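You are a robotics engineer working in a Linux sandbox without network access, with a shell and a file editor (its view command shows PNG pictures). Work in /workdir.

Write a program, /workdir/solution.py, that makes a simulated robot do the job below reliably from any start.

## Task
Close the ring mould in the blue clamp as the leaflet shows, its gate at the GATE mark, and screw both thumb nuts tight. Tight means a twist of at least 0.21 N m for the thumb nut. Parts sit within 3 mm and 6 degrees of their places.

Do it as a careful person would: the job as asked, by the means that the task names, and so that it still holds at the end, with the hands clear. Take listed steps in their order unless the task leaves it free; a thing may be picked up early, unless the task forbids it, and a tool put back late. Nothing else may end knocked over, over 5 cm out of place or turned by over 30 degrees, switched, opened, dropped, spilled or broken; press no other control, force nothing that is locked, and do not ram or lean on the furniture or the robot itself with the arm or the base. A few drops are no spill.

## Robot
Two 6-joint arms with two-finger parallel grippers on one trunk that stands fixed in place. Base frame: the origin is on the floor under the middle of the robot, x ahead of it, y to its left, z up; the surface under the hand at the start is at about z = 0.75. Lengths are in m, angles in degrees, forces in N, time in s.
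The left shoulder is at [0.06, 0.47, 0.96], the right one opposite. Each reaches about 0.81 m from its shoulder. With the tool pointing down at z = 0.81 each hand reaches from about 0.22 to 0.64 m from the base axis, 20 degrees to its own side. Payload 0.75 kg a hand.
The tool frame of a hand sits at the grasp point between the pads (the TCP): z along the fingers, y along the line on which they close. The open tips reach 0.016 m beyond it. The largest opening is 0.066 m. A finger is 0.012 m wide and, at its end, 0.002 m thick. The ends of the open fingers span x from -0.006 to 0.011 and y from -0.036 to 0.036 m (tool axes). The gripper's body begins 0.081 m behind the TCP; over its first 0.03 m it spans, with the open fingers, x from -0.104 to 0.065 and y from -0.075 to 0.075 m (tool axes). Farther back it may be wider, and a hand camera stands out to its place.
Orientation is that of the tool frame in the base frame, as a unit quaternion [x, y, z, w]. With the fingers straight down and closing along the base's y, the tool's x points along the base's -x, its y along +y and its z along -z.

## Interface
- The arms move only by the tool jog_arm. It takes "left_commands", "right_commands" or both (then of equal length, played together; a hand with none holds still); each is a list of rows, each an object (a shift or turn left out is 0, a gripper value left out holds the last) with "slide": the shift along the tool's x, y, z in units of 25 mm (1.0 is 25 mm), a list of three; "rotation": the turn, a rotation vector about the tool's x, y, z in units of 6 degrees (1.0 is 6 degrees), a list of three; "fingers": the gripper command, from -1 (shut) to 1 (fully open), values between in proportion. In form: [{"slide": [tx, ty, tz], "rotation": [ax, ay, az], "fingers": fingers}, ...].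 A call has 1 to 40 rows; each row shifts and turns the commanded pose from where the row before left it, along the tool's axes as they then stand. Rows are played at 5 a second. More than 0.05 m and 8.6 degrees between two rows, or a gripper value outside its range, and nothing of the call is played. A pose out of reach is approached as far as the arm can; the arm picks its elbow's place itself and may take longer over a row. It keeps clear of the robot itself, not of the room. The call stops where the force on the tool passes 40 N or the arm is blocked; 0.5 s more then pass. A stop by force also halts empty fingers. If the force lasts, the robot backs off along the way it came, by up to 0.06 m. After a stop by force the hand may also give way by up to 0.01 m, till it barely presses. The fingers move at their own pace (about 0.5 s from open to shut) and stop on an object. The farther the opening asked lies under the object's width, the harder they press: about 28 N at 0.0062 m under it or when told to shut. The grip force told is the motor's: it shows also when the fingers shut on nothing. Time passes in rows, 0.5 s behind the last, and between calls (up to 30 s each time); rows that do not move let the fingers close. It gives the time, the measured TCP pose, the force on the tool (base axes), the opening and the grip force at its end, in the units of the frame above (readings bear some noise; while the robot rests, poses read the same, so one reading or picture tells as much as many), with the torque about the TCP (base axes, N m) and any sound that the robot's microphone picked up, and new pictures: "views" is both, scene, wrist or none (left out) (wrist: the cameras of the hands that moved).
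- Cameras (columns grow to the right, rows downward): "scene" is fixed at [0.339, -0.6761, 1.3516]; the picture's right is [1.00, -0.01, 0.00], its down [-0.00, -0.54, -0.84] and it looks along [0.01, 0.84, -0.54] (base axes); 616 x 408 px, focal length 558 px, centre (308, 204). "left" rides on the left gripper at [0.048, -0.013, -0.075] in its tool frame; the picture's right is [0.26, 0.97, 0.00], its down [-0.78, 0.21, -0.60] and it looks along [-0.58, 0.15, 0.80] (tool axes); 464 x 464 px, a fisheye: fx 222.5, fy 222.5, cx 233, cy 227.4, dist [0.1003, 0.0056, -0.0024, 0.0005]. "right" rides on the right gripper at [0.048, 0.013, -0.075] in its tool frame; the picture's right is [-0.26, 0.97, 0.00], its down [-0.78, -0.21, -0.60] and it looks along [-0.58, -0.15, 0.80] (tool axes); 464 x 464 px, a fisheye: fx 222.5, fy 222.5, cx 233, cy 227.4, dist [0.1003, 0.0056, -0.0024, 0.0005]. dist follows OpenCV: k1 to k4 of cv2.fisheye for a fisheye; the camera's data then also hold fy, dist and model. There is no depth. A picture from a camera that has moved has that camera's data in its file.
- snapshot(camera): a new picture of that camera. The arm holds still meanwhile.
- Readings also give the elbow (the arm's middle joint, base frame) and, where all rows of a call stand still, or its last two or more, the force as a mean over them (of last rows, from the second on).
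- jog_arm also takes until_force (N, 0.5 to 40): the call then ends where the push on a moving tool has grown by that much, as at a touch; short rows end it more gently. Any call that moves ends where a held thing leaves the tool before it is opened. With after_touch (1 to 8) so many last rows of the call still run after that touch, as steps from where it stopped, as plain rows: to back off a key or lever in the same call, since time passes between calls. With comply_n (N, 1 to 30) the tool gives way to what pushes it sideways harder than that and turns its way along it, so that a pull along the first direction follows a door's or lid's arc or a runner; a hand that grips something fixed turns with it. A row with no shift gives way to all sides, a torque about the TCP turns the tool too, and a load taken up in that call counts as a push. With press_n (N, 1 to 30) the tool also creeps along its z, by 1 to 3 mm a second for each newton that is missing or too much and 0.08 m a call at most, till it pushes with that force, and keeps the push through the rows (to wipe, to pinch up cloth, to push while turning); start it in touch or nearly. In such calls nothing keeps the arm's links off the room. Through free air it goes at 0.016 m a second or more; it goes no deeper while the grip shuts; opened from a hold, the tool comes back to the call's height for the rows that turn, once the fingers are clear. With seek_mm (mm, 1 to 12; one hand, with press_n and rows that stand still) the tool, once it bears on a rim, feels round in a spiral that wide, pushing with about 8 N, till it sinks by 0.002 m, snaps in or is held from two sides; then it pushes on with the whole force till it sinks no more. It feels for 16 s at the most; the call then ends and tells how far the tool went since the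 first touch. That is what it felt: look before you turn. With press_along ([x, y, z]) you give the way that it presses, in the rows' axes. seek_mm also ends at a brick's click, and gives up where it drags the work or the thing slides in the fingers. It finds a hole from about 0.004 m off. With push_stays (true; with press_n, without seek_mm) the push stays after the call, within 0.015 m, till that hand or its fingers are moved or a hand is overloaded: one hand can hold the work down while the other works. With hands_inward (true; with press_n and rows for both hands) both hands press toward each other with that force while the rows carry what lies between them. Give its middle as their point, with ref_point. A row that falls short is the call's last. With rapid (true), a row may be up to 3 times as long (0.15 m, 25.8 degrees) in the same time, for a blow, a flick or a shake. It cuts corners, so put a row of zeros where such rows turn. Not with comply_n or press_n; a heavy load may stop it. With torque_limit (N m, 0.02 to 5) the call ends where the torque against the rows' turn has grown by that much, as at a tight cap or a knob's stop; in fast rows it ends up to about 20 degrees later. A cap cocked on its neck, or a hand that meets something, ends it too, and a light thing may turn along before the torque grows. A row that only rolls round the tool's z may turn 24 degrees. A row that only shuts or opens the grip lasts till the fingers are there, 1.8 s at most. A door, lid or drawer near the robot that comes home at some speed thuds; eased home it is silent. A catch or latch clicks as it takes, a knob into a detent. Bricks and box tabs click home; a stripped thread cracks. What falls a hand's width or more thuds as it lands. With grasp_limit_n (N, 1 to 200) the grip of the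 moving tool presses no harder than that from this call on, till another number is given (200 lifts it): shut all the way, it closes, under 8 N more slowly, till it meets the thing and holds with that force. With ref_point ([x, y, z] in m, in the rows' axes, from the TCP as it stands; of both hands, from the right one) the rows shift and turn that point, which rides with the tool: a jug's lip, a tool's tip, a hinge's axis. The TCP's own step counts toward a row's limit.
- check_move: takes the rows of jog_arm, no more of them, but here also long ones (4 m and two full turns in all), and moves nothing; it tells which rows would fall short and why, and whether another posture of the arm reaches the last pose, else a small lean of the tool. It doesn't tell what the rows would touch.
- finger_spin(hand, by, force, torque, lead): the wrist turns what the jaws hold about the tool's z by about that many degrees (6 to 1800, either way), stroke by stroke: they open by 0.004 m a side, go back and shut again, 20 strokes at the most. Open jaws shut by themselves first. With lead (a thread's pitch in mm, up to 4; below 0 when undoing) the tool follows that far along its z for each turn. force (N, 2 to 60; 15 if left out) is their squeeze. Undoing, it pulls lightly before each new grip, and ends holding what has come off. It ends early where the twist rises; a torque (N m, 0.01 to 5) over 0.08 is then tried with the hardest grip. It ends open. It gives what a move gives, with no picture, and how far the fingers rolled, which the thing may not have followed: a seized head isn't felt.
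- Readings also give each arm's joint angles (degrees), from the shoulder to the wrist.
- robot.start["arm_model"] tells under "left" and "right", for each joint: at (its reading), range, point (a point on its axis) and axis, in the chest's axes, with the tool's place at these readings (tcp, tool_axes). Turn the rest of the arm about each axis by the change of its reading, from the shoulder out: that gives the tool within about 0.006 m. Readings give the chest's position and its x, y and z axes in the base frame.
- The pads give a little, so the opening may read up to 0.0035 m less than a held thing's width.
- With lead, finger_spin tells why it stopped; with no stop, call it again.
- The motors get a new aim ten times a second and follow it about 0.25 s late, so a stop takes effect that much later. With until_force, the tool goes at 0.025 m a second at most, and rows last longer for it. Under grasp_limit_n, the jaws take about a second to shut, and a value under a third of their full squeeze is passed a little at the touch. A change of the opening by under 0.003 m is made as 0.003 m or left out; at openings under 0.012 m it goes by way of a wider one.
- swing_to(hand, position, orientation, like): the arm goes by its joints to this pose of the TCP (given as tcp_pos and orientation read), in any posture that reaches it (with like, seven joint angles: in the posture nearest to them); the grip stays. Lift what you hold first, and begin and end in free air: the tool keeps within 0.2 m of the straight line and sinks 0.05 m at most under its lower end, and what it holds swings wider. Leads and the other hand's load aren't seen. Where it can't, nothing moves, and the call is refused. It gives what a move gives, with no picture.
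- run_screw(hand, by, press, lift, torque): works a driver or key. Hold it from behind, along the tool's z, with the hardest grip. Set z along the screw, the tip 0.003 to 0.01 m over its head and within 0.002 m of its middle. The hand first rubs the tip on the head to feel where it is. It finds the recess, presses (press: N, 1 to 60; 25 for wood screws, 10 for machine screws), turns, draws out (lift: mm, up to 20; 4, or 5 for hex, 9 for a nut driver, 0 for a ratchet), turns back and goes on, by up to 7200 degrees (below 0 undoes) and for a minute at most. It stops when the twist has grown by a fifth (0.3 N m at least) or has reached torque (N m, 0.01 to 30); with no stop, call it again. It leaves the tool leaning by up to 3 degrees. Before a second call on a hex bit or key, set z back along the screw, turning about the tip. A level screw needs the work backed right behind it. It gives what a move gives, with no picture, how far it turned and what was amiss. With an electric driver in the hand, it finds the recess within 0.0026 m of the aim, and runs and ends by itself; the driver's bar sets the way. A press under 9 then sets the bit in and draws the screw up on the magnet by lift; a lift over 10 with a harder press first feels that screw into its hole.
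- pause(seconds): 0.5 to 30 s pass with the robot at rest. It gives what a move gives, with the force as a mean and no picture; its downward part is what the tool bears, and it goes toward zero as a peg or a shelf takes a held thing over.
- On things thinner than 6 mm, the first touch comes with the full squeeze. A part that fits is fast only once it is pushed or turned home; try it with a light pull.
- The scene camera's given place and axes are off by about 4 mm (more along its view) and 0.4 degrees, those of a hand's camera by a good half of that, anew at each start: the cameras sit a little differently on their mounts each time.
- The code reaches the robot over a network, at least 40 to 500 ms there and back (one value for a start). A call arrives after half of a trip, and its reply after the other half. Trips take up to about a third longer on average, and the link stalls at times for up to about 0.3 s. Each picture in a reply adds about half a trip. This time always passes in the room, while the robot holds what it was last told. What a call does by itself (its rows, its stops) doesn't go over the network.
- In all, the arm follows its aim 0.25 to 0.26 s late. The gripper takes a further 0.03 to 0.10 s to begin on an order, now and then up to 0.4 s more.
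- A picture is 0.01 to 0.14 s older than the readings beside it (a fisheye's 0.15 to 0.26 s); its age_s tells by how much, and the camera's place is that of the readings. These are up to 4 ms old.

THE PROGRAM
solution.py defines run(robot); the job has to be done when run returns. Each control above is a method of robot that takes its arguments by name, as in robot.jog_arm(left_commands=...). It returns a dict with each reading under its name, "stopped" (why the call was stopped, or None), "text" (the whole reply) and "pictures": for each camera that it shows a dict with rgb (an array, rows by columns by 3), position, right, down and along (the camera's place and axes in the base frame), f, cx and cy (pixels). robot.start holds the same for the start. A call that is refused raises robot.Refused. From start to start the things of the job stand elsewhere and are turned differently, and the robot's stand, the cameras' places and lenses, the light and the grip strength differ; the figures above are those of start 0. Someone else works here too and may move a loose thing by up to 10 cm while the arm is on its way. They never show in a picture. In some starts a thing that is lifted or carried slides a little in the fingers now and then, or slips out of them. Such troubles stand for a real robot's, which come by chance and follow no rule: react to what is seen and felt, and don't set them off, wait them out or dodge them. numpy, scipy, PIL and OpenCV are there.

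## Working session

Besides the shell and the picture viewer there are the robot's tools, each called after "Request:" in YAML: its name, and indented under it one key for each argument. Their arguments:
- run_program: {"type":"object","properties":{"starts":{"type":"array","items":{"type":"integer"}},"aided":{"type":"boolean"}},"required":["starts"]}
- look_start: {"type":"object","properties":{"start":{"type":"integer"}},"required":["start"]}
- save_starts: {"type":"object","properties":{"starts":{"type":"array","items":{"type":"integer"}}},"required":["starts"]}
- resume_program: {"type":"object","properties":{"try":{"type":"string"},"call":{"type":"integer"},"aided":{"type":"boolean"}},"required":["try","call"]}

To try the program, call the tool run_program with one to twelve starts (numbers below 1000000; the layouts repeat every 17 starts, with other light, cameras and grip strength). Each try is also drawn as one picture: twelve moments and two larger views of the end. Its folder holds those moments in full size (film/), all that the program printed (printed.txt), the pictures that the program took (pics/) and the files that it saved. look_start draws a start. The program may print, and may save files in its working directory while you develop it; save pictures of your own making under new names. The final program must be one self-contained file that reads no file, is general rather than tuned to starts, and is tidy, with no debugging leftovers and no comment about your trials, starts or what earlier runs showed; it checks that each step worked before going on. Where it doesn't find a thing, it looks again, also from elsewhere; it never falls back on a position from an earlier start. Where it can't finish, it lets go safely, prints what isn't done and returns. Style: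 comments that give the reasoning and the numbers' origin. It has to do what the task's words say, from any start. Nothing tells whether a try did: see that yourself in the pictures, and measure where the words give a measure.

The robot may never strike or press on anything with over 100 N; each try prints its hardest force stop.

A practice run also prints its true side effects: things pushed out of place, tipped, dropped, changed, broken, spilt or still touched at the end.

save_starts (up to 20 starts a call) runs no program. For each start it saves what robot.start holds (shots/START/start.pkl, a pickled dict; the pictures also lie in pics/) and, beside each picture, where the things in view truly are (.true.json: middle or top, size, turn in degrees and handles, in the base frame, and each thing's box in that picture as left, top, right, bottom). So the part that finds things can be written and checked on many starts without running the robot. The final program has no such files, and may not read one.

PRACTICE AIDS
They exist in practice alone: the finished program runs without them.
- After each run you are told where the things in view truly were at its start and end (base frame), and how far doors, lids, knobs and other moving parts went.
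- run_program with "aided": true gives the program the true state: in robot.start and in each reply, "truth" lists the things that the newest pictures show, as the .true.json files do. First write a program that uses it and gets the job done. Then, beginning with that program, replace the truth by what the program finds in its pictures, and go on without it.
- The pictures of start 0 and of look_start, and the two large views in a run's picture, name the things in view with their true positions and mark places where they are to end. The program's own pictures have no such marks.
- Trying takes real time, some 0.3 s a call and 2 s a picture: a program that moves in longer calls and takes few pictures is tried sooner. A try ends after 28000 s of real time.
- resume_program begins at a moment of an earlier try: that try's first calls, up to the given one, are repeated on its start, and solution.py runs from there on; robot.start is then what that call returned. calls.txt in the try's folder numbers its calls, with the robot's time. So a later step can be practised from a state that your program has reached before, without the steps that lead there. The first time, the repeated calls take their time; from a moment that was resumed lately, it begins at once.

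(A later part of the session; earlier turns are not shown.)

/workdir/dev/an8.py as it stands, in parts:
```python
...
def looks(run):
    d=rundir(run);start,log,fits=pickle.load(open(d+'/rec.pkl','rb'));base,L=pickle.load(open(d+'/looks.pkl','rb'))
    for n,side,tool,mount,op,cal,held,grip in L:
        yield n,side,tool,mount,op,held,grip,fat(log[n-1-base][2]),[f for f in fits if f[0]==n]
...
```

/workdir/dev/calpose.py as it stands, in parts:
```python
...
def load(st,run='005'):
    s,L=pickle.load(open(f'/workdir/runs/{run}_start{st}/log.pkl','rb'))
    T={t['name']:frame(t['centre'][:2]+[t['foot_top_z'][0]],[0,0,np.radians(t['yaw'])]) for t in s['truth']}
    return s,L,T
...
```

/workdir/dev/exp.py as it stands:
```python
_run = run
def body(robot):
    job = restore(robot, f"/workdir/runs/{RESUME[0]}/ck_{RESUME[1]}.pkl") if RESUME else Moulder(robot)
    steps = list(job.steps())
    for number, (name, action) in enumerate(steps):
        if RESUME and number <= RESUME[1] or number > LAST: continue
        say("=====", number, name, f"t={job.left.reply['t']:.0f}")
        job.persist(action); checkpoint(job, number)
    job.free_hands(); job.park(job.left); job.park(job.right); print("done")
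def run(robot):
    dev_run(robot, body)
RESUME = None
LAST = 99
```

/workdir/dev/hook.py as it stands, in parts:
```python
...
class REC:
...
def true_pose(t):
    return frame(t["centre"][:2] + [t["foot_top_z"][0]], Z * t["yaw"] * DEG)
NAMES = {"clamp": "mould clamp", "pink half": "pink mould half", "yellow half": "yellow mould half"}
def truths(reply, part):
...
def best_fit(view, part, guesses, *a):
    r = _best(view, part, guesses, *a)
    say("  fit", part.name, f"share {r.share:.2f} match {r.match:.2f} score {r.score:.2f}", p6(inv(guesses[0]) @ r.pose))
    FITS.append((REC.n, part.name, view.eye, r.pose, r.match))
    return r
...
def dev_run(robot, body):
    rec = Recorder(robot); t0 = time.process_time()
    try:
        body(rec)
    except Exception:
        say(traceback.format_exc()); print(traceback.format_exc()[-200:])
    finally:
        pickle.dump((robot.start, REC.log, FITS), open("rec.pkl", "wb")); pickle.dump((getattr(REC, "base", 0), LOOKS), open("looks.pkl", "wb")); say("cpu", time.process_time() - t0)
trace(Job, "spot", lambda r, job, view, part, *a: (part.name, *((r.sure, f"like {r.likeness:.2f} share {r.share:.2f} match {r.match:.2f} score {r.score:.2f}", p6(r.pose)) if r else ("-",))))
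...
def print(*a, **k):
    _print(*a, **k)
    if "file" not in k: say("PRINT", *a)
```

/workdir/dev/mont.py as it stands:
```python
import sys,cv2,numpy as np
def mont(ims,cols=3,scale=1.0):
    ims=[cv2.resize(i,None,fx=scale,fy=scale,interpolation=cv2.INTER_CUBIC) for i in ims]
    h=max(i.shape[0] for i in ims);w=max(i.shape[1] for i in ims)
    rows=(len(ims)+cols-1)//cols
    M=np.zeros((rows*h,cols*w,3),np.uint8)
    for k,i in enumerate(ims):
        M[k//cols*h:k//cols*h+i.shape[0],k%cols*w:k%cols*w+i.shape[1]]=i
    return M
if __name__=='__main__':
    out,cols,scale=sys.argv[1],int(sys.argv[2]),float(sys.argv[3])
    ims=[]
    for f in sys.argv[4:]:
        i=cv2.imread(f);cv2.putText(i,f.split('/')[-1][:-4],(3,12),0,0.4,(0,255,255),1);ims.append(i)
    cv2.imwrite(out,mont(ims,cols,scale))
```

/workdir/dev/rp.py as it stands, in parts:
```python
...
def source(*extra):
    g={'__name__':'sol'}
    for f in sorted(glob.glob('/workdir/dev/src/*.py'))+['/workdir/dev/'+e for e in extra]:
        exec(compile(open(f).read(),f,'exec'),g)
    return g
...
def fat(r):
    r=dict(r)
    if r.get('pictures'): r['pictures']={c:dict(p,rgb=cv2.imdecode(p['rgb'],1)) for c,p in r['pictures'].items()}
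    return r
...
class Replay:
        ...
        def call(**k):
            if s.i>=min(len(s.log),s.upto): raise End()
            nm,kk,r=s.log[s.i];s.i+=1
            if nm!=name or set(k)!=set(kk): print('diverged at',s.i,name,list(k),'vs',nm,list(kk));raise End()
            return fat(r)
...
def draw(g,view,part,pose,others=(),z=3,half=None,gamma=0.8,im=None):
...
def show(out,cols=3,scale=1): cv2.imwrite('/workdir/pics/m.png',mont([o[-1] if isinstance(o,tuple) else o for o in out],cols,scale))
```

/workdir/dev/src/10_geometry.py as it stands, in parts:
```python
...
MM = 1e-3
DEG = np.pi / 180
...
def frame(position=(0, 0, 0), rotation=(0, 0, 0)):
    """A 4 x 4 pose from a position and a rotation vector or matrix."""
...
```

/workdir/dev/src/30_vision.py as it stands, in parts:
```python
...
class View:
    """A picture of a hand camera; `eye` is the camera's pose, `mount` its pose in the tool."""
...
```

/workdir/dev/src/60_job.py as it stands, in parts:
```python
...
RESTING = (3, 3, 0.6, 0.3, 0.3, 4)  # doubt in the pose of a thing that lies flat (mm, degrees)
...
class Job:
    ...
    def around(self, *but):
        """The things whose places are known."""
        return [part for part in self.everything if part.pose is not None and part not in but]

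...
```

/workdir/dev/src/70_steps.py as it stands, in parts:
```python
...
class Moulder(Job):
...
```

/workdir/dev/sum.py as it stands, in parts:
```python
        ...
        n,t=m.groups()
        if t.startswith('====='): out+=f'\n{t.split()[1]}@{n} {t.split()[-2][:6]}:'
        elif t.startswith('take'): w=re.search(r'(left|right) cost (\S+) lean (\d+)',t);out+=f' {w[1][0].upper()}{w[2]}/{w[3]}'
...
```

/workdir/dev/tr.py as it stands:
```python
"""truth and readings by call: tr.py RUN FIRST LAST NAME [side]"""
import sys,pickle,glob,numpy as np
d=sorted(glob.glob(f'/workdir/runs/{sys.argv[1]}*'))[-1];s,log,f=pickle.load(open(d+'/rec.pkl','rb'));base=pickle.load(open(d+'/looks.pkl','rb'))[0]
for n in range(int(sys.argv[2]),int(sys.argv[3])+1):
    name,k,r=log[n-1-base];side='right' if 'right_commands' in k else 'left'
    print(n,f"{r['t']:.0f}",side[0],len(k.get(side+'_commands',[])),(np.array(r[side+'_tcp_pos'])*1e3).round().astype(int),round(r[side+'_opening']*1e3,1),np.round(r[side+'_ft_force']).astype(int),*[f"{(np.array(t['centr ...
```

```bash
cd /workdir; python3 dev/sum.py 035 | tr '\n' ' ' | sed 's/## /\n## /g'
```

```text
## 035_start19 0@0 parts: 1@57 nearer: 2@57 half: L1.9/20 s1.1 ok 3@88 pin: L0.9/10 s-1.6 ok 4@120 pin: L0.7/0 s7.6 s-1.5 ok 5@168 core: L1.4/20 s0.3 ok 6@203 half: L0.7/0 s-0.2 ok 7@237 nearer: 8@237 plate: L4.2/30 s0.7 ok 9@280 spacer: L2.7/20 !300 Trouble: the clamp isn't where it was seen! s-1.1 NOTSEATED L1.2/0 s-4.4 ok 10@362 spacer: L1.9/10 s-3.4 ok 11@402 nut: R0.4/10 !417 og_arm stopped in row 5 (right hand): the held thing left the tool; the commanded po! !417 Trouble: the thumb nut has left the fingers! NOTSEATED R0.4/10 s0.3 L0.1/0 s1.4 bit ok 12@500 nut: R0.2/0 s0.5 L0.1/0 s1.3 bit ok 13@558 down: 14@651 nuts: F2050(10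 7 11) F2054(7 11 10) F2155(11 11 10) F2157(17 17 20) T2194(35 43 43) T2179(33 40 42) T2198(46 50) !816 done! cpu 95. 
## 035_start20 0@0 parts: 1@59 nearer: 2@59 half: L2.6/10 s-0.1 ok 3@94 pin: L1.2/10 s4.0 s-2.8 ok 4@137 pin: L0.8/0 s-2.1 ok 5@166 core: L1.4/20 s0.3 ok 6@208 half: L0.7/0 s-0.5 ok 7@247 nearer: 8@247 plate: R1.4/10 s1.4 L2.0/11 !296 Trouble: the clamp isn't where it was seen! s1.9 NOTSEATED L1.6/10 !342 Trouble: the clamp isn't where it was seen! s2.1 NOTSEATED L1.6/10 s-0.2 ok 9@412 spacer: L4.0/20 s-2.1 ok 10@452 spacer: L2.8/10 s-2.6 ok 11@491 nut: R0.4/0 s1.7 L0.1/0 s0.5 bit ok 12@553 nut: L2.5/0 s2.0 bit ok 13@592 down: ~ 14@697 nuts: F2056(9 8 9) F2052(10 3 10) F2159(8 9 10) F2154(12 11 26) T2188(28 39 39) T2178(15 41 51) T2192(43 40) !859 done! cpu 95. 
## 035_start21 0@0 parts: 1@67 nearer: <pull over 17 (([55., 0., 26.]), ([-0.42, 0.91, 0. ]), 30) [ 466.67 65.74 75> 2@86 half: L2.1/20 !105 Trouble: the clamp isn't where it was seen! s1.3 NOTSEATED L2.0/20 !159 Trouble: the clamp isn't where it was seen! s1.3 NOTSEATED L2.0/20 s0.5 ok 3@217 pin: L1.4/10 !224 Trouble: the locating pin isn't where it was seen! NOTSEATED L1.2/10 s7.4 s-1.4 ok 4@291 pin: L1.0/10 !296 Trouble: the locating pin isn't where it was seen! NOTSEATED L0.9/10 !321 Trouble: the locating pin isn't where it was seen! NOTSEATED L0.9/10 !349 Trouble: the locating pin isn't where it was seen! NOTSEATED L0.9/10 s-2.3 ok 5@400 core: L1.7/20 ~ !420 Trouble: the brass core can't be put in as it is held! s1.0 NOTSEATED L0.7/0 s0.3 ok 6@495 half: L0.7/0 s-0.2 ok 7@527 nearer: 8@527 plate: R1.2/10 !543 og_arm stopped in row 7 (right hand): the held thing left the tool; the commanded po! !543 Trouble: the pressure plate has left the fingers! NOTSEATED R1.2/10 s0.0 L2.1/10 s-0.7 ok 9@633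 spacer: L3.8/20 !658 Trouble: the clamp isn't where it was seen! s-1.6 NOTSEATED L1.2/0 s-2.7 ok 10@722 spacer: L2.5/10 s4.0 s-5.1 ok 11@768 nut: R0.2/0 s0.9 L0.1/1 ~ s0.9 bit ok 12@837 nut: R0.2/0 s1.3 L0.1/0 s1.1 bit ok 13@910 down: ~ 14@1016 nuts: F2050(8 6 9) F2050(13 9 8) F2153(7 11 9) F2151(5 15 15) T2175(30 36 42) T2170(27 39 36) T2206(31 48 58) !1180 done! cpu 150 
## 035_start22 0@0 parts: 1@58 nearer: <pull over 8 (([55., 0., 26.]), ([-0.71, 0.71, 0. ]), 20) [447.71 109.92 750> 2@81 half: L1.6/20 s0.7 ok 3@112 pin: L2.7/20 s-1.5 ok 4@144 pin: L1.6/20 s7.8 s-1.4 ok 5@187 core: L3.9/40 ~ s-0.3 ok 6@224 half: L0.8/0 s-0.1 ok 7@263 nearer: 8@263 plate: R1.0/0 s-0.7 L2.0/10 !313 Trouble: the clamp isn't where it was seen! s0.3 NOTSEATED L2.1/10 s-0.9 ok 9@383 spacer: L2.5/20 ~ s-3.1 ok 10@430 spacer: R1.3/0 s-2.3 L1.3/0 s4.0 s-2.1 ok 11@500 nut: R0.1/0 s0.2 L0.1/1 !548 og_arm stopped in row 4 (left hand): the held thing left the tool; the commanded pos! !548 Trouble: the thumb nut has left the fingers! NOTSEATED L0.1/0 s1.1 bit ok 12@596 nut: R0.1/0 s0.4 L0.1/0 s5.6 s0.6 NOBITE s0.4 bit ok 13@680 down: 14@779 nuts: F2054(9 4 10) F2057(7 8 7) F2161(10 10 9) F2164(13 13 25) T2183(-3 39 37) T2187(33 36 42) T2207(0 38 40) !943 done! cpu 113 
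## 035_start23 0@0 parts: 1@63 nearer: 2@63 half: L1.7/20 !78 Trouble: the clamp isn't where it was seen! s1.4 NOTSEATED L1.6/20 s0.2 ok 3@140 pin: L0.8/0 s-2.6 ok 4@171 pin: L0.8/0 s-2.3 ok 5@200 core: L0.5/0 s-0.2 ok 6@231 half: L0.7/0 s-0.8 ok 7@264 nearer: 8@264 plate: R2.6/20 s-2.1 L2.1/10 s-0.1 ok 9@335 spacer: L2.4/10 s-2.3 ok 10@381 spacer: L2.4/10 s-2.0 ok 11@420 nut: R0.3/0 s-0.9 L0.1/0 s6.0 s6.1 s1.5 bit ok 12@496 nut: L0.5/0 s4.9 s4.8 s0.3 bit ok 13@544 down: 14@640 nuts: F2056(16 12 11) F2053(10 12 9) F2160(7 12 12) F2157(10 17 17) T2193(34 37 40) T2173(19 37 40) T2197(44 52) !795 done! cpu 92. 
## 035_start24 0@0 parts: 1@65 nearer: 2@65 half: L1.7/20 s0.8 ok 3@94 pin: L1.1/10 s-2.6 ok 4@127 pin: L0.8/10 s-0.8 ok 5@161 core: L1.6/20 s0.0 ok 6@194 half: L2.5/20 s-0.5 ok 7@227 nearer: 8@227 plate: L5.7/40 s30.7 s30.6 s30.7 s30.8 !280 Trouble: the clamp isn't where it was seen! !288 og_arm None True! !290 og_arm None True! !291 og_arm None True! !292 og_arm None True! !293 og_arm None True! !294 og_arm None True! !295 og_arm None True! !296 og_arm None True! !297 og_arm None True! ~ !298 og_arm None True! !299 og_arm None True! s45.4 !343 Trouble: not found: clamp! !346 ack (most recent call last):!   File "solution.py", line 1524, in dev_run     body(rec)     ~~~~^^^^^   File "solution.py", line 1585, in body     job.persist(action); checkpoint(job, number)     ~~~~~~~~~~~^^^^^^^^   File "solution.py", line 1296, in persist     return action(attempt > 0)   File "solution.py", line 1272, in <lambda>     return f"putting in a {part.name}", lambda again: self.install(part, base, frame(np.array(place) * MM), entry * MM, again)                                                       ~~~~~~~~~~~~^^^^^^^^^^^^^^^^^^^^^^^^^^^^^^^^^^^^^^^^^^^^^^^^^^^^^^^^^^^^   File "solution.py",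 line 1347, in install     self.look_again(self.parts.clamp)     ~~~~~~~~~~~~~~~^^^^^^^^^^^^^^^^^^   File "solution.py", line 1015, in look_again     self.travel(arm, viewpoint(arm, part.pose[:3, 3], CLOSE))                                     ~~~~~~~~~^^^^^^^ TypeError: 'NoneType' object is not subscriptable  !346 tion.py", line 1015, in look_again!     self.travel(arm, viewpoint(arm, part.pose[:3, 3], CLOSE))                                     ~~~~~~~~~^^^^^^^ TypeError: 'NoneType' object is not subscriptable  cpu 90. 
## 035_start25 0@0 parts: 1@62 nearer: <pull over 22 (([55., 0., 26.]), ([-0.42, 0.91, 0. ]), 35) [411.01 42.73 750> 2@82 half: L1.9/20 !89 og_arm None True! !90 og_arm None True! !91 og_arm None True! !92 og_arm None True! !93 og_arm None True! !94 og_arm None True! !95 og_arm None True! ~ !97 og_arm None True! !98 og_arm None True! !99 og_arm None True! !100 og_arm None True! !101 og_arm None True! !102 og_arm None True! !103 og_arm None True! !104 og_arm None True! ~ s-0.2 ok 3@128 pin: L3.1/30 s6.2 s-1.6 ok 4@174 pin: L1.9/20 !197 Trouble: the clamp isn't where it was seen! s0.4 NOTSEATED L0.8/0 !240 Trouble: the fingers aren't closed on the locating pin! NOTSEATED L0.7/0 !276 Trouble: the fingers aren't closed on the locating pin! NOTSEATED L0.5/0 !344 Trouble: the locating pin isn't where it was seen! NOTSEATED L0.7/0 !378 Trouble: the fingers aren't closed on the locating pin! !378 ack (most recent call last):!   File "solution.py", line 1524, in dev_run     body(rec)     ~~~~^^^^^   File "solution.py", line 1585, in body     job.persist(action); checkpoint(job, number)     ~~~~~~~~~~~^^^^^^^^   File "solution.py", line 1299, in persist     raise Trouble(f"it failed {ATTEMPTS} times") <run_path>.Trouble: it failed 5 times  !378 job.persist(action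); checkpoint(job, number)!     ~~~~~~~~~~~^^^^^^^^   File "solution.py", line 1299, in persist     raise Trouble(f"it failed {ATTEMPTS} times") <run_path>.Trouble: it failed 5 times  cpu 82. 
## 035_start26 0@0 parts: 1@58 nearer: <pull over 86 (([55., 0., 26.]), ([-0.91, 0.42, 0. ]), 95) [ 523.28 49.26 75> <pull over 14 (([-55., 0., 26.]), ([0.26, 0.97, 0. ]), 25) [443.89 85.32 749> 2@99 half: L2.0/20 ~ s0.8 ok 3@137 pin: L2.8/30 !142 Trouble: the locating pin isn't where it was seen! NOTSEATED L2.8/30 s-1.5 ok 4@197 pin: R0.2/0 s-2.5 L0.5/1 !232 Trouble: the locating pin isn't where it was seen! NOTSEATED L0.5/0 !255 Trouble: the locating pin isn't where it was seen! NOTSEATED L0.5/0 !276 Trouble: the locating pin isn't where it was seen! NOTSEATED L0.5/0 !297 Trouble: the locating pin isn't where it was seen! NOTSEATED L0.5/0 !316 og_arm None True! !318 Trouble: the locating pin isn't where it was seen! !318 ack (most recent call last):!   File "solution.py", line 1524, in dev_run     body(rec)     ~~~~^^^^^   File "solution.py", line 1585, in body     job.persist(action); checkpoint(job, number)     ~~~~~~~~~~~^^^^^^^^   File "solution.py", line 1299, in persist     raise Trouble(f"it failed {ATTEMPTS} times") <run_path>.Trouble: it failed 5 times  !318 job.persist(action); checkpoint(job, number)!     ~~~~~~~~~~~^^^^^^^^   File "solution.py", line 1299, in persist     raise Trouble(f"it failed {ATTEMPTS} times") <run_path>.Trouble: it failed 5 times  cpu 60. 
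## 035_start27 0@0 parts: 1@68 nearer: 2@68 half: L2.0/20 s0.5 ok 3@107 pin: L2.8/30 s-1.9 ok 4@141 pin: R0.4/0 s0.1 L0.5/1 !178 Trouble: the locating pin isn't where it was seen! NOTSEATED !261 Trouble: not found: locating pin! NOTSEATED !330 Trouble: not found: locating pin! NOTSEATED !399 Trouble: not found: locating pin! NOTSEATED !468 Trouble: not found: locating pin! !468 ack (most recent call last):!   File "solution.py", line 1524, in dev_run     body(rec)     ~~~~^^^^^   File "solution.py", line 1585, in body     job.persist(action); checkpoint(job, number)     ~~~~~~~~~~~^^^^^^^^   File "solution.py", line 1299, in persist     raise Trouble(f"it failed {ATTEMPTS} times") <run_path>.Trouble: it failed 5 times  !468 job.persist(action); checkpoint(job, number)!     ~~~~~~~~~~~^^^^^^^^   File "solution.py", line 1299, in persist     raise Trouble(f"it failed {ATTEMPTS} times") <run_path>.Trouble: it failed 5 times  cpu 134 
## 035_start28 0@0 parts: 1@62 nearer: <pull over 42 (([-55., 0., 26.]), ([-0.71, 0.71, 0. ]), 55) [536.85 166.43 7> 2@84 half: L1.8/20 s1.0 ok 3@111 pin: L1.0/0 s-2.7 ok 4@147 pin: L0.8/0 s-2.8 ok 5@181 core: L0.9/10 ~ s0.6 ok 6@218 half: L0.8/0 s5.3 s5.2 s5.1 s4.8 s4.9 s-0.4 ok 7@272 nearer: 8@272 plate: L6.5/40 s-0.1 ok 9@319 spacer: L3.3/10 s5.6 s-2.3 ok 10@358 spacer: L2.5/10 !365 Trouble: the spacer isn't where it was seen! NOTSEATED L1.2/0 ~ s-2.6 ok 11@422 nut: L1.8/1 ~ s1.3 bit ok 12@468 nut: R0.6/10 s0.1 L0.1/1 s1.0 bit ok 13@527 down: 14@630 nuts: F2051(7 7 6) F2053(11 8 16) F2154(4 10 7) T2140(30 39 38) T2158(37 41) T2143(48 50) !760 done! cpu 94. 
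```

```bash
cd /workdir
sed -i 's/if not m: out+=.*continue/if not m: continue/; s/elif t.startswith((.PRINT.,.STOP.,.Trace.)): .*/elif t.startswith("STOP"): out+="R" if t.endswith("None True") else "" if "left the tool" in t else f" !{n} {t[13:70]}!"\n        elif t.startswith(("PRINT Trouble","Trace")): out+=f" !{n} {t[15:55]}!"/; /startswith(.wrench.)/d; /startswith(.pull.)/d; s/ NOTSEATED/ N/; s/ {t.split()\[-2\]\[:6\]}:/:/; s/out+=f.\\n{t/out+=f'"'"' {t/' dev/sum.py
for r in runs/035_start*; do grep -B4 "PRINT Trouble: the clamp isn" $r/dev.log | grep "fit clamp\|search clamp" | tr '\n' ' ' | sed "s/^/${r: -2} /; s/  */ /g; s/fit search clamp/lk/g; s/fit clamp//g" | cut -c1-400; echo; done; cat dev/rp.py | head -60
```

```text
19 [300] lk 0.08 [300]  share 0.67 match 0.58 score 0.52 [ 0.25 0.49 0.08 -0. -0.01 0.33] 

20 [296] lk 0.02 [296]  share 0.81 match 0.59 score 0.57 [ 0.07 0.32 0.24 -0.04 -0.05 -0.15] [342] lk 0.02 [342]  share 0.80 match 0.49 score 0.48 [ 0.03 0.27 0.44 -0.06 -0.07 0.02] 

21 [105] lk 0.35 [105]  share 0.77 match 0.55 score 0.57 [-0.21 -0. 0.37 0. -0.11 -0.05] [159] lk 0.38 [159]  share 0.78 match 0.53 score 0.54 [-0.66 0.08 0.41 0.03 -0.09 0.19] [658] lk 0.08 [658]  share 0.65 match 0.58 score 0.44 [-0.19 -0.18 0.02 0.05 -0. -0.32] 

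22 [313] lk 0.03 [313]  share 0.81 match 0.50 score 0.49 [0.11 0.12 0.27 0.04 0.02 0.05] 

23 [78] lk 0.25 [78]  share 0.72 match 0.59 score 0.58 [ 0.3 -0. 0.51 0.19 0.07 0.08] 

24 [280] lk 0.01 [280]  share 0.67 match 0.53 score 0.43 [ 0.1 0.03 0.01 -0. -0. 0.07] 

25 [197] lk 0.53 [197]  share 0.72 match 0.57 score 0.68 [-0.06 -0.08 0.43 0.31 -0.04 -0.07] 




"""offline helpers: load the current sources, replay a recorded run, draw fits"""
import sys,glob,pickle,os,cv2,numpy as np
sys.path.insert(0,'/workdir/dev')
from mont import mont
np.set_printoptions(precision=2,suppress=True,linewidth=200)
def source(*extra):
    g={'__name__':'sol'}
    for f in sorted(glob.glob('/workdir/dev/src/*.py'))+['/workdir/dev/'+e for e in extra]:
        exec(compile(open(f).read(),f,'exec'),g)
    return g
def rundir(n):
    return sorted(glob.glob(f'/workdir/runs/{n}*'))[0] if n else max(glob.glob('/workdir/runs/*'),key=os.path.getmtime)
def fat(r):
    r=dict(r)
    if r.get('pictures'): r['pictures']={c:dict(p,rgb=cv2.imdecode(p['rgb'],1)) for c,p in r['pictures'].items()}
    return r
class End(BaseException): pass
class Replay:
    class Refused(Exception): pass
    def __init__(s,n,upto=10**9):
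        s.start,s.log,s.fits=pickle.load(open(rundir(n)+'/rec.pkl','rb'));s.i=0;s.upto=upto
    def __getattr__(s,name):
        def call(**k):
            if s.i>=min(len(s.log),s.upto): raise End()
            nm,kk,r=s.log[s.i];s.i+=1
            if nm!=name or set(k)!=set(kk): print('diverged at',s.i,name,list(k),'vs',nm,list(kk));raise End()
            return fat(r)
        return call
def draw(g,view,part,pose,others=(),z=3,half=None,gamma=0.8,im=None):
    o=g['outline'](view,part,pose,others)
    im=cv2.resize((255*(view.picture['rgb'][:,:,::-1]/255)**gamma).astype(np.uint8),None,fx=z,fy=z,interpolation=cv2.INTER_CUBIC)
    if len(o.pixels):
        d,c=g['find_edges'](view,o,2,part.hue);d=np.where(c>.05,abs(d),9).min(1);c=(d<9)*1.
        for u,dd,cc,sh in zip(o.pixels,d,c,o.sharp):
            cv2.circle(im,tuple(int(v) for v in (u+.5)*z),1,(255,0,255) if cc<.06 else (255,128,0) if not sh else (0,255,0) if abs(dd)<.7 else (0,0,255),-1)
    if half:
        c=(view.project(g['carry'](pose,[0,0,getattr(part,'height',0)/2]))*z).astype(int);c=np.clip(c,half,464*z-half)
        im=im[c[1]-half:c[1]+half,c[0]-half:c[0]+half].copy()
    return im
def replay(n,upto=10**9,extra=('hook.py','exp.py'),keep=lambda n,name:True,z=3,half=None):
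    """re-run the program on the recorded replies; gives (globals, [(call,name,image)])"""
    os.makedirs('/tmp/rp',exist_ok=True);os.chdir('/tmp/rp');g=source(*extra);R=Replay(n,upto);out=[];f=g['best_fit']
    def fit(v,p,guesses,doubt,others,*a):
        r=f(v,p,guesses,doubt,others,*a)
        if keep(R.i,p.name):
            im=draw(g,v,p,r.pose,others,z,half);cv2.putText(im,f'{R.i} {p.name} {r.match:.2f}',(3,14),0,.5,(0,255,255),1);out.append((R.i,p.name,im))
        return r
    g['best_fit']=fit
    try: g['run'](R)
    except End: pass
    os.chdir('/workdir');return g,out
def show(out,cols=3,scale=1): cv2.imwrite('/workdir/pics/m.png',mont([o[-1] if isinstance(o,tuple) else o for o in out],cols,scale))
```

```bash
cd /workdir; cat >> dev/hook.py <<'E'
CASES = []
def _case(name):
    f = getattr(Moulder, name)
    def g(job, *a, **k):
        idx = lambda p: None if p is None else job.everything.index(p)
        c = dict(kind=name, n=REC.n, state=[(None if p.pose is None else p.pose.copy(), p.floor, idx(p.base)) for p in job.everything],
                 args=[("part", idx(x)) if isinstance(x, Part) else x for x in a if not isinstance(x, (View, Arm))])
        CASES.append(c); r = f(job, *a, **k); c["result"] = r if name == "confirm" else r and (r.sure, r.pose) if name == "spot" else None
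        return r
    setattr(Moulder, name, g)
for _n in "confirm", "spot", "feel_grip": _case(_n)
E
sed -i 's|pickle.dump((getattr(REC, "base", 0), LOOKS), open("looks.pkl", "wb"))|pickle.dump((getattr(REC, "base", 0), LOOKS), open("looks.pkl", "wb")); pickle.dump(CASES, open("cases.pkl", "wb"))|; s|print(traceback.format_exc()\[-200:\])|_print(traceback.format_exc()[-60:])|' dev/hook.py
sed -i 's|^    _print(\*a, \*\*k)$|    if "file" in k: _print(*a, **k)|' dev/hook.py
cat > dev/mkcases.py <<'E'
import sys;sys.path.insert(0,'/workdir/dev')
from rp import *
from multiprocessing import Pool
import shutil
def one(d):
    w='/tmp/rp/'+os.path.basename(d);os.makedirs(w,exist_ok=True);os.chdir(w);g=source('hook.py','exp.py')
    try: g['run'](Replay(os.path.basename(d),700))
    except End: pass
    shutil.copy(w+'/cases.pkl',d);return d,len(g['CASES'])
with Pool(2) as p:
    for r in p.imap_unordered(one,sorted(glob.glob('/workdir/runs/035*'))):print(r[1],end=' ',flush=True)
E
cat > dev/cases.py <<'E'
"""recorded vision cases, with the job's state at that moment"""
import sys;sys.path.insert(0,'/workdir/dev')
from rp import *
os.makedirs('/tmp/rp',exist_ok=True);os.chdir('/tmp/rp');g=source();globals().update({k:v for k,v in g.items() if not k.startswith('__')})
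NAMES={"clamp":"mould clamp","pink half":"pink mould half","yellow half":"yellow mould half"}
def true_pose(t): return frame(t["centre"][:2]+[t["foot_top_z"][0]],Z*t["yaw"]*DEG)
def cases(prefix,kind,name=None,only=None):
    for d in sorted(glob.glob(f'/workdir/runs/{prefix}*')):
        if not os.path.exists(d+'/cases.pkl'):continue
        start,log,_=pickle.load(open(d+'/rec.pkl','rb'));base,L=pickle.load(open(d+'/looks.pkl','rb'));L={l[0]:l for l in L};run=d.split('start')[-1]
        job=Moulder(SimpleNamespace(start=start));E=job.everything
        for c in pickle.load(open(d+'/cases.pkl','rb')):
            if c['kind']!=kind or c['n'] not in L or only and (int(run),c['n']) not in only:continue
            args=[E[a[1]] if isinstance(a,tuple) and a[0]=='part' else a for a in c['args']]
            n,side,tool,mount,op,cal,held,grip=L[c['n']]
            for p,(pose,floor,b) in zip(E,c['state']):p.pose,p.floor,p.base=pose,floor,None if b is None else E[b]
            held=held and min((p for p in E if p.name==held and p.pose is not None),key=lambda p:norm((p.pose-tool)[:3,3]))
            part=args[0] if args else held
            if name and name not in part.name:continue
            r=fat(log[n-1-base][2]);arm=getattr(job,side);arm.tool,arm.mount,arm.opening,arm.held,arm.grip=tool,mount,op,held,grip
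            yield SimpleNamespace(run=run,n=n,job=job,arm=arm,part=part,args=args[1:],result=c.get('result'),view=View(r['pictures'][side],tool,mount,op,held),
                truth=[t for t in r.get('truth') or [] if t['name']==NAMES.get(part.name,part.name)],all=r.get('truth'))
def tile(c,pose,text='',z=3,half=150):
    im=draw(g,c.view,c.part,pose,c.job.around(),z,half);cv2.putText(im,f'{c.run}:{c.n} {text}',(3,14),0,.5,(0,255,255),1);return im
E
time python3 dev/mkcases.py; cat > dev/a1.py <<'E'
from cases import *
T=[]
for c in cases('035','confirm','clamp',{(19,300),(20,342),(21,159),(22,313),(24,280),(25,197)}):
    f=best_fit(c.view,c.part,[c.part.pose],RESTING,c.job.around());T.append(tile(c,f.pose,f'{f.match:.2f}',1,None))
show(T,3)
E
python3 dev/a1.py
```

```text
140 143 142 166 139 99 77 105 131 161 it failed {ATTEMPTS} times")
sol.Trouble: it failed 5 times

~~^^^^^^^
TypeError: 'NoneType' object is not subscriptable

it failed {ATTEMPTS} times")
sol.Trouble: it failed 5 times

it failed {ATTEMPTS} times")
sol.Trouble: it failed 5 times

real	7m42.939s
user	14m43.820s
sys	0m4.333s
```

View /workdir/pics/m.png

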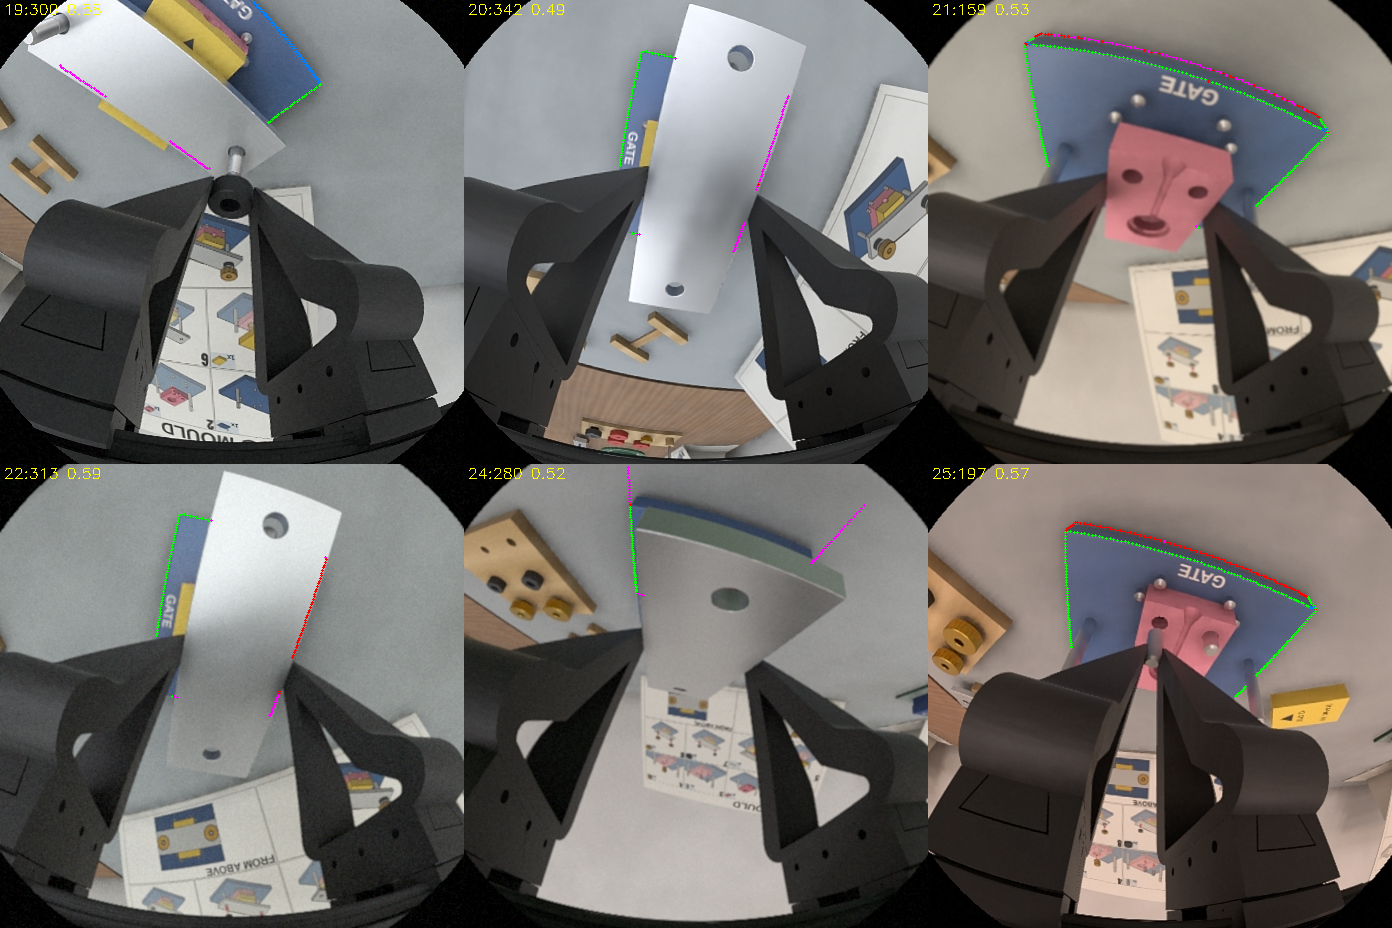

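```bash
cd /workdir; cat > dev/a1.py <<'E'
from cases import *
T=[];k=0
for c in cases('035','confirm','pin'):
    if c.args and c.args[0]==0: continue
    if (c.result and not (c.run=='25' and 225<c.n<280)) or len(T)>=18: continue
    f=best_fit(c.view,c.part,[c.part.pose],RESTING,c.job.around())
    t=min(c.truth,key=lambda t:norm(t['centre'][:2]-c.part.pose[:2,3]));d=(t['centre'][:2]-c.part.pose[:2,3])/MM
    T.append(tile(c,f.pose,f'{f.match:.2f} {f.score:.2f} {c.result and "T" or "F"} {d.round()}',4,115))
show(T,6)
E
python3 dev/a1.py
```

```text
(no output)
```

View /workdir/pics/m.png

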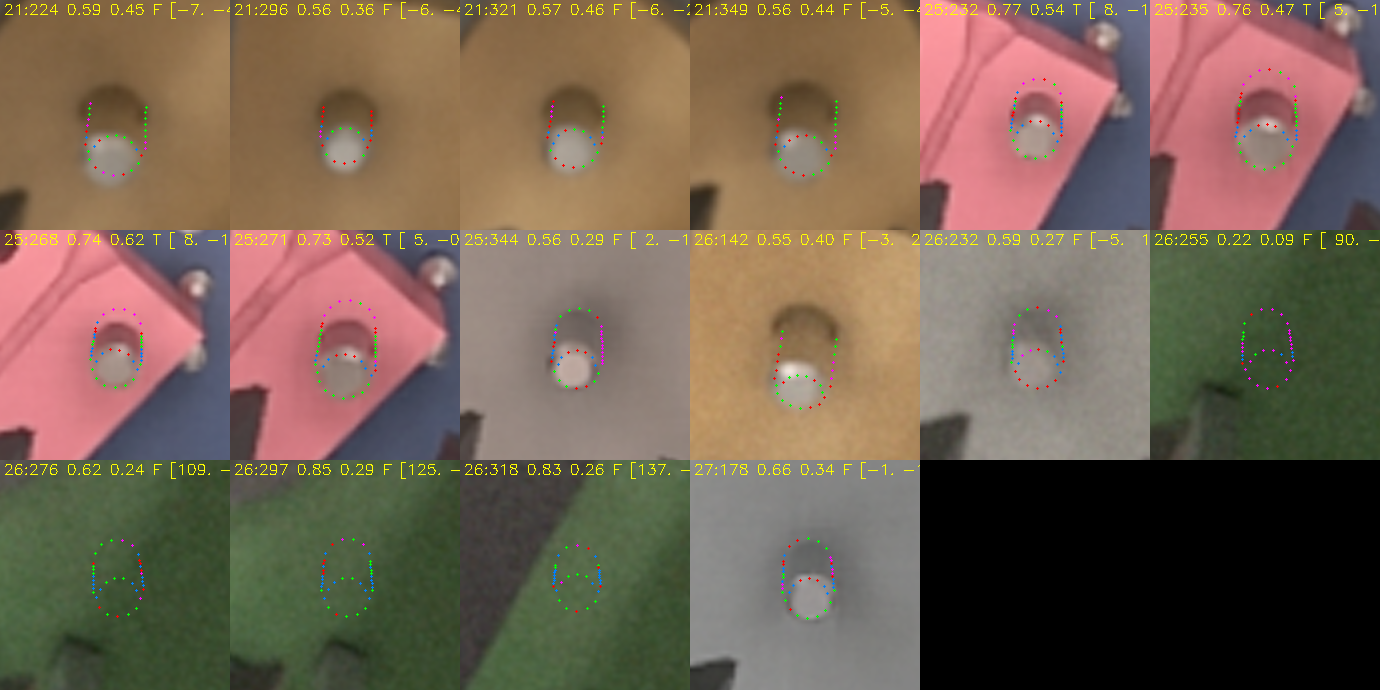

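```bash
cd /workdir; python3 - <<'E'
import pickle
for run,ns in (('24',(288,292,299)),('25',(89,92,104)),('26',(316,))):
    s,log,f=pickle.load(open(f'runs/035_start{run}/rec.pkl','rb'))
    for n in ns:
        r=log[n-1][2];print(run,n,r['left_tcp_pos'],r['left_joint angles'],[l[:170] for l in r['text'].split('\n') if 'reach' in l],r['right_tcp_pos'])
E
python3 dev/tr.py 035_start28 361 365 spacer | cut -c1-130; python3 dev/tr.py 035_start24 286 287 press | cut -c1-130;  python3 dev/tr.py 035_start24 300 304 press | cut -c1-130
```

```text
24 288 [0.2447, 0.004, 0.8138] [76.0, 28.1, 0.0, 112.1, -79.9, 19.8, 102.9] ["left hand out of reach, approached as far as the arm can: row 8 (row 8: the arm would meet the robot's body; short by 0.007 m and 0.0 degrees)"] [0.3012, -0.3538, 0.9498]
24 292 [0.2454, 0.0028, 0.8143] [76.0, 28.2, 0.0, 112.2, -81.7, 19.8, 104.7] ["left hand out of reach, approached as far as the arm can: row 1 (row 1: the arm would meet the robot's body; short by 0.01 m and 1.0 degrees)"] [0.3012, -0.3537, 0.9498]
24 299 [0.245, 0.0034, 0.8139] [76.0, 28.2, 0.0, 112.2, -81.7, 19.8, 104.7] ["left hand out of reach, approached as far as the arm can: row 1 (row 1: the arm would meet the robot's body; short by 0.009 m and 0.0 degrees)"] [0.3014, -0.3537, 0.9497]
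25 89 [0.2865, 0.2118, 0.7789] [59.3, 20.2, 0.0, 127.4, -36.2, 32.5, -73.9] ["left hand out of reach, approached as far as the arm can: row 3 (row 3: the arm would meet the robot's body; short by 0.004 m and 0.0 degrees)"] [0.2918, -0.3578, 0.9487]
25 92 [0.2864, 0.2117, 0.7788] [59.4, 20.3, 0.0, 127.3, -36.2, 32.5, -73.9] ["left hand out of reach, approached as far as the arm can: row 2 (row 2: the arm would meet the robot's body; short by 0.004 m and 1.0 degrees)"] [0.2919, -0.3578, 0.9487]
25 104 [0.2862, 0.2115, 0.7785] [59.4, 20.3, 0.0, 127.3, -36.2, 32.5, -73.9] ["left hand out of reach, approached as far as the arm can: row 1 (row 1: the arm would meet the robot's body; short by 0.006 m and 1.0 degrees)"] [0.2919, -0.3579, 0.9489]
26 316 [0.199, 0.0378, 0.8454] [73.5, 28.2, 0.0, 92.0, -3.6, 59.7, -0.5] ["left hand out of reach, approached as far as the arm can: row 4 (row 4: the arm would meet the robot's body; short by 0.008 m and 0.0 degrees)"] [0.2982, -0.3512, 0.951]
361 637 l 5 [371  -4 833] 25.6 [ 0 -1  1] [377   3 767]y-90t0 [518 151 809]y29t0 
362 638 l 2 [370  -2 830] 31.7 [-3  4  1] [377   3 767]y-90t0 [518 151 809]y29t0 
363 639 l 1 [371  -2 830] 31.7 [-2  4  1] [377   3 767]y-90t0 [518 151 809]y29t0 
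364 640 l 5 [371  -3 795] 31.7 [-1  3  2] [377   3 767]y-90t0 [518 151 809]y29t0 
365 641 l 1 [371  -3 795] 31.7 [-1  2  2] [377   3 767]y-90t0 [518 151 809]y29t0 
286 560 l 1 [ 342   37 1011] 47.3 [-4  6 -5] [343  33 989]y-56t41 
287 565 l 18 [248   5 866] 47.3 [ 2 -4 -3] [261  -7 853]y-45t0 
300 579 l 1 [245   3 814] 47.3 [ 1 -3 -2] [258  -9 800]y-46t0 
301 581 l 2 [247   3 815] 54.3 [ 1 -3 -1] [265  -6  33]y-67t36 
302 583 l 6 [246   3 840] 54.3 [ 1 -1 -3] [279  -3   4]y-78t0 
303 584 l 3 [246   6 859] 54.3 [-1  1 -3] [279  -3   4]y-78t0 
304 589 l 19 [398 127 883] 54.3 [-3  3  0] [279  -3   4]y-78t0 
```

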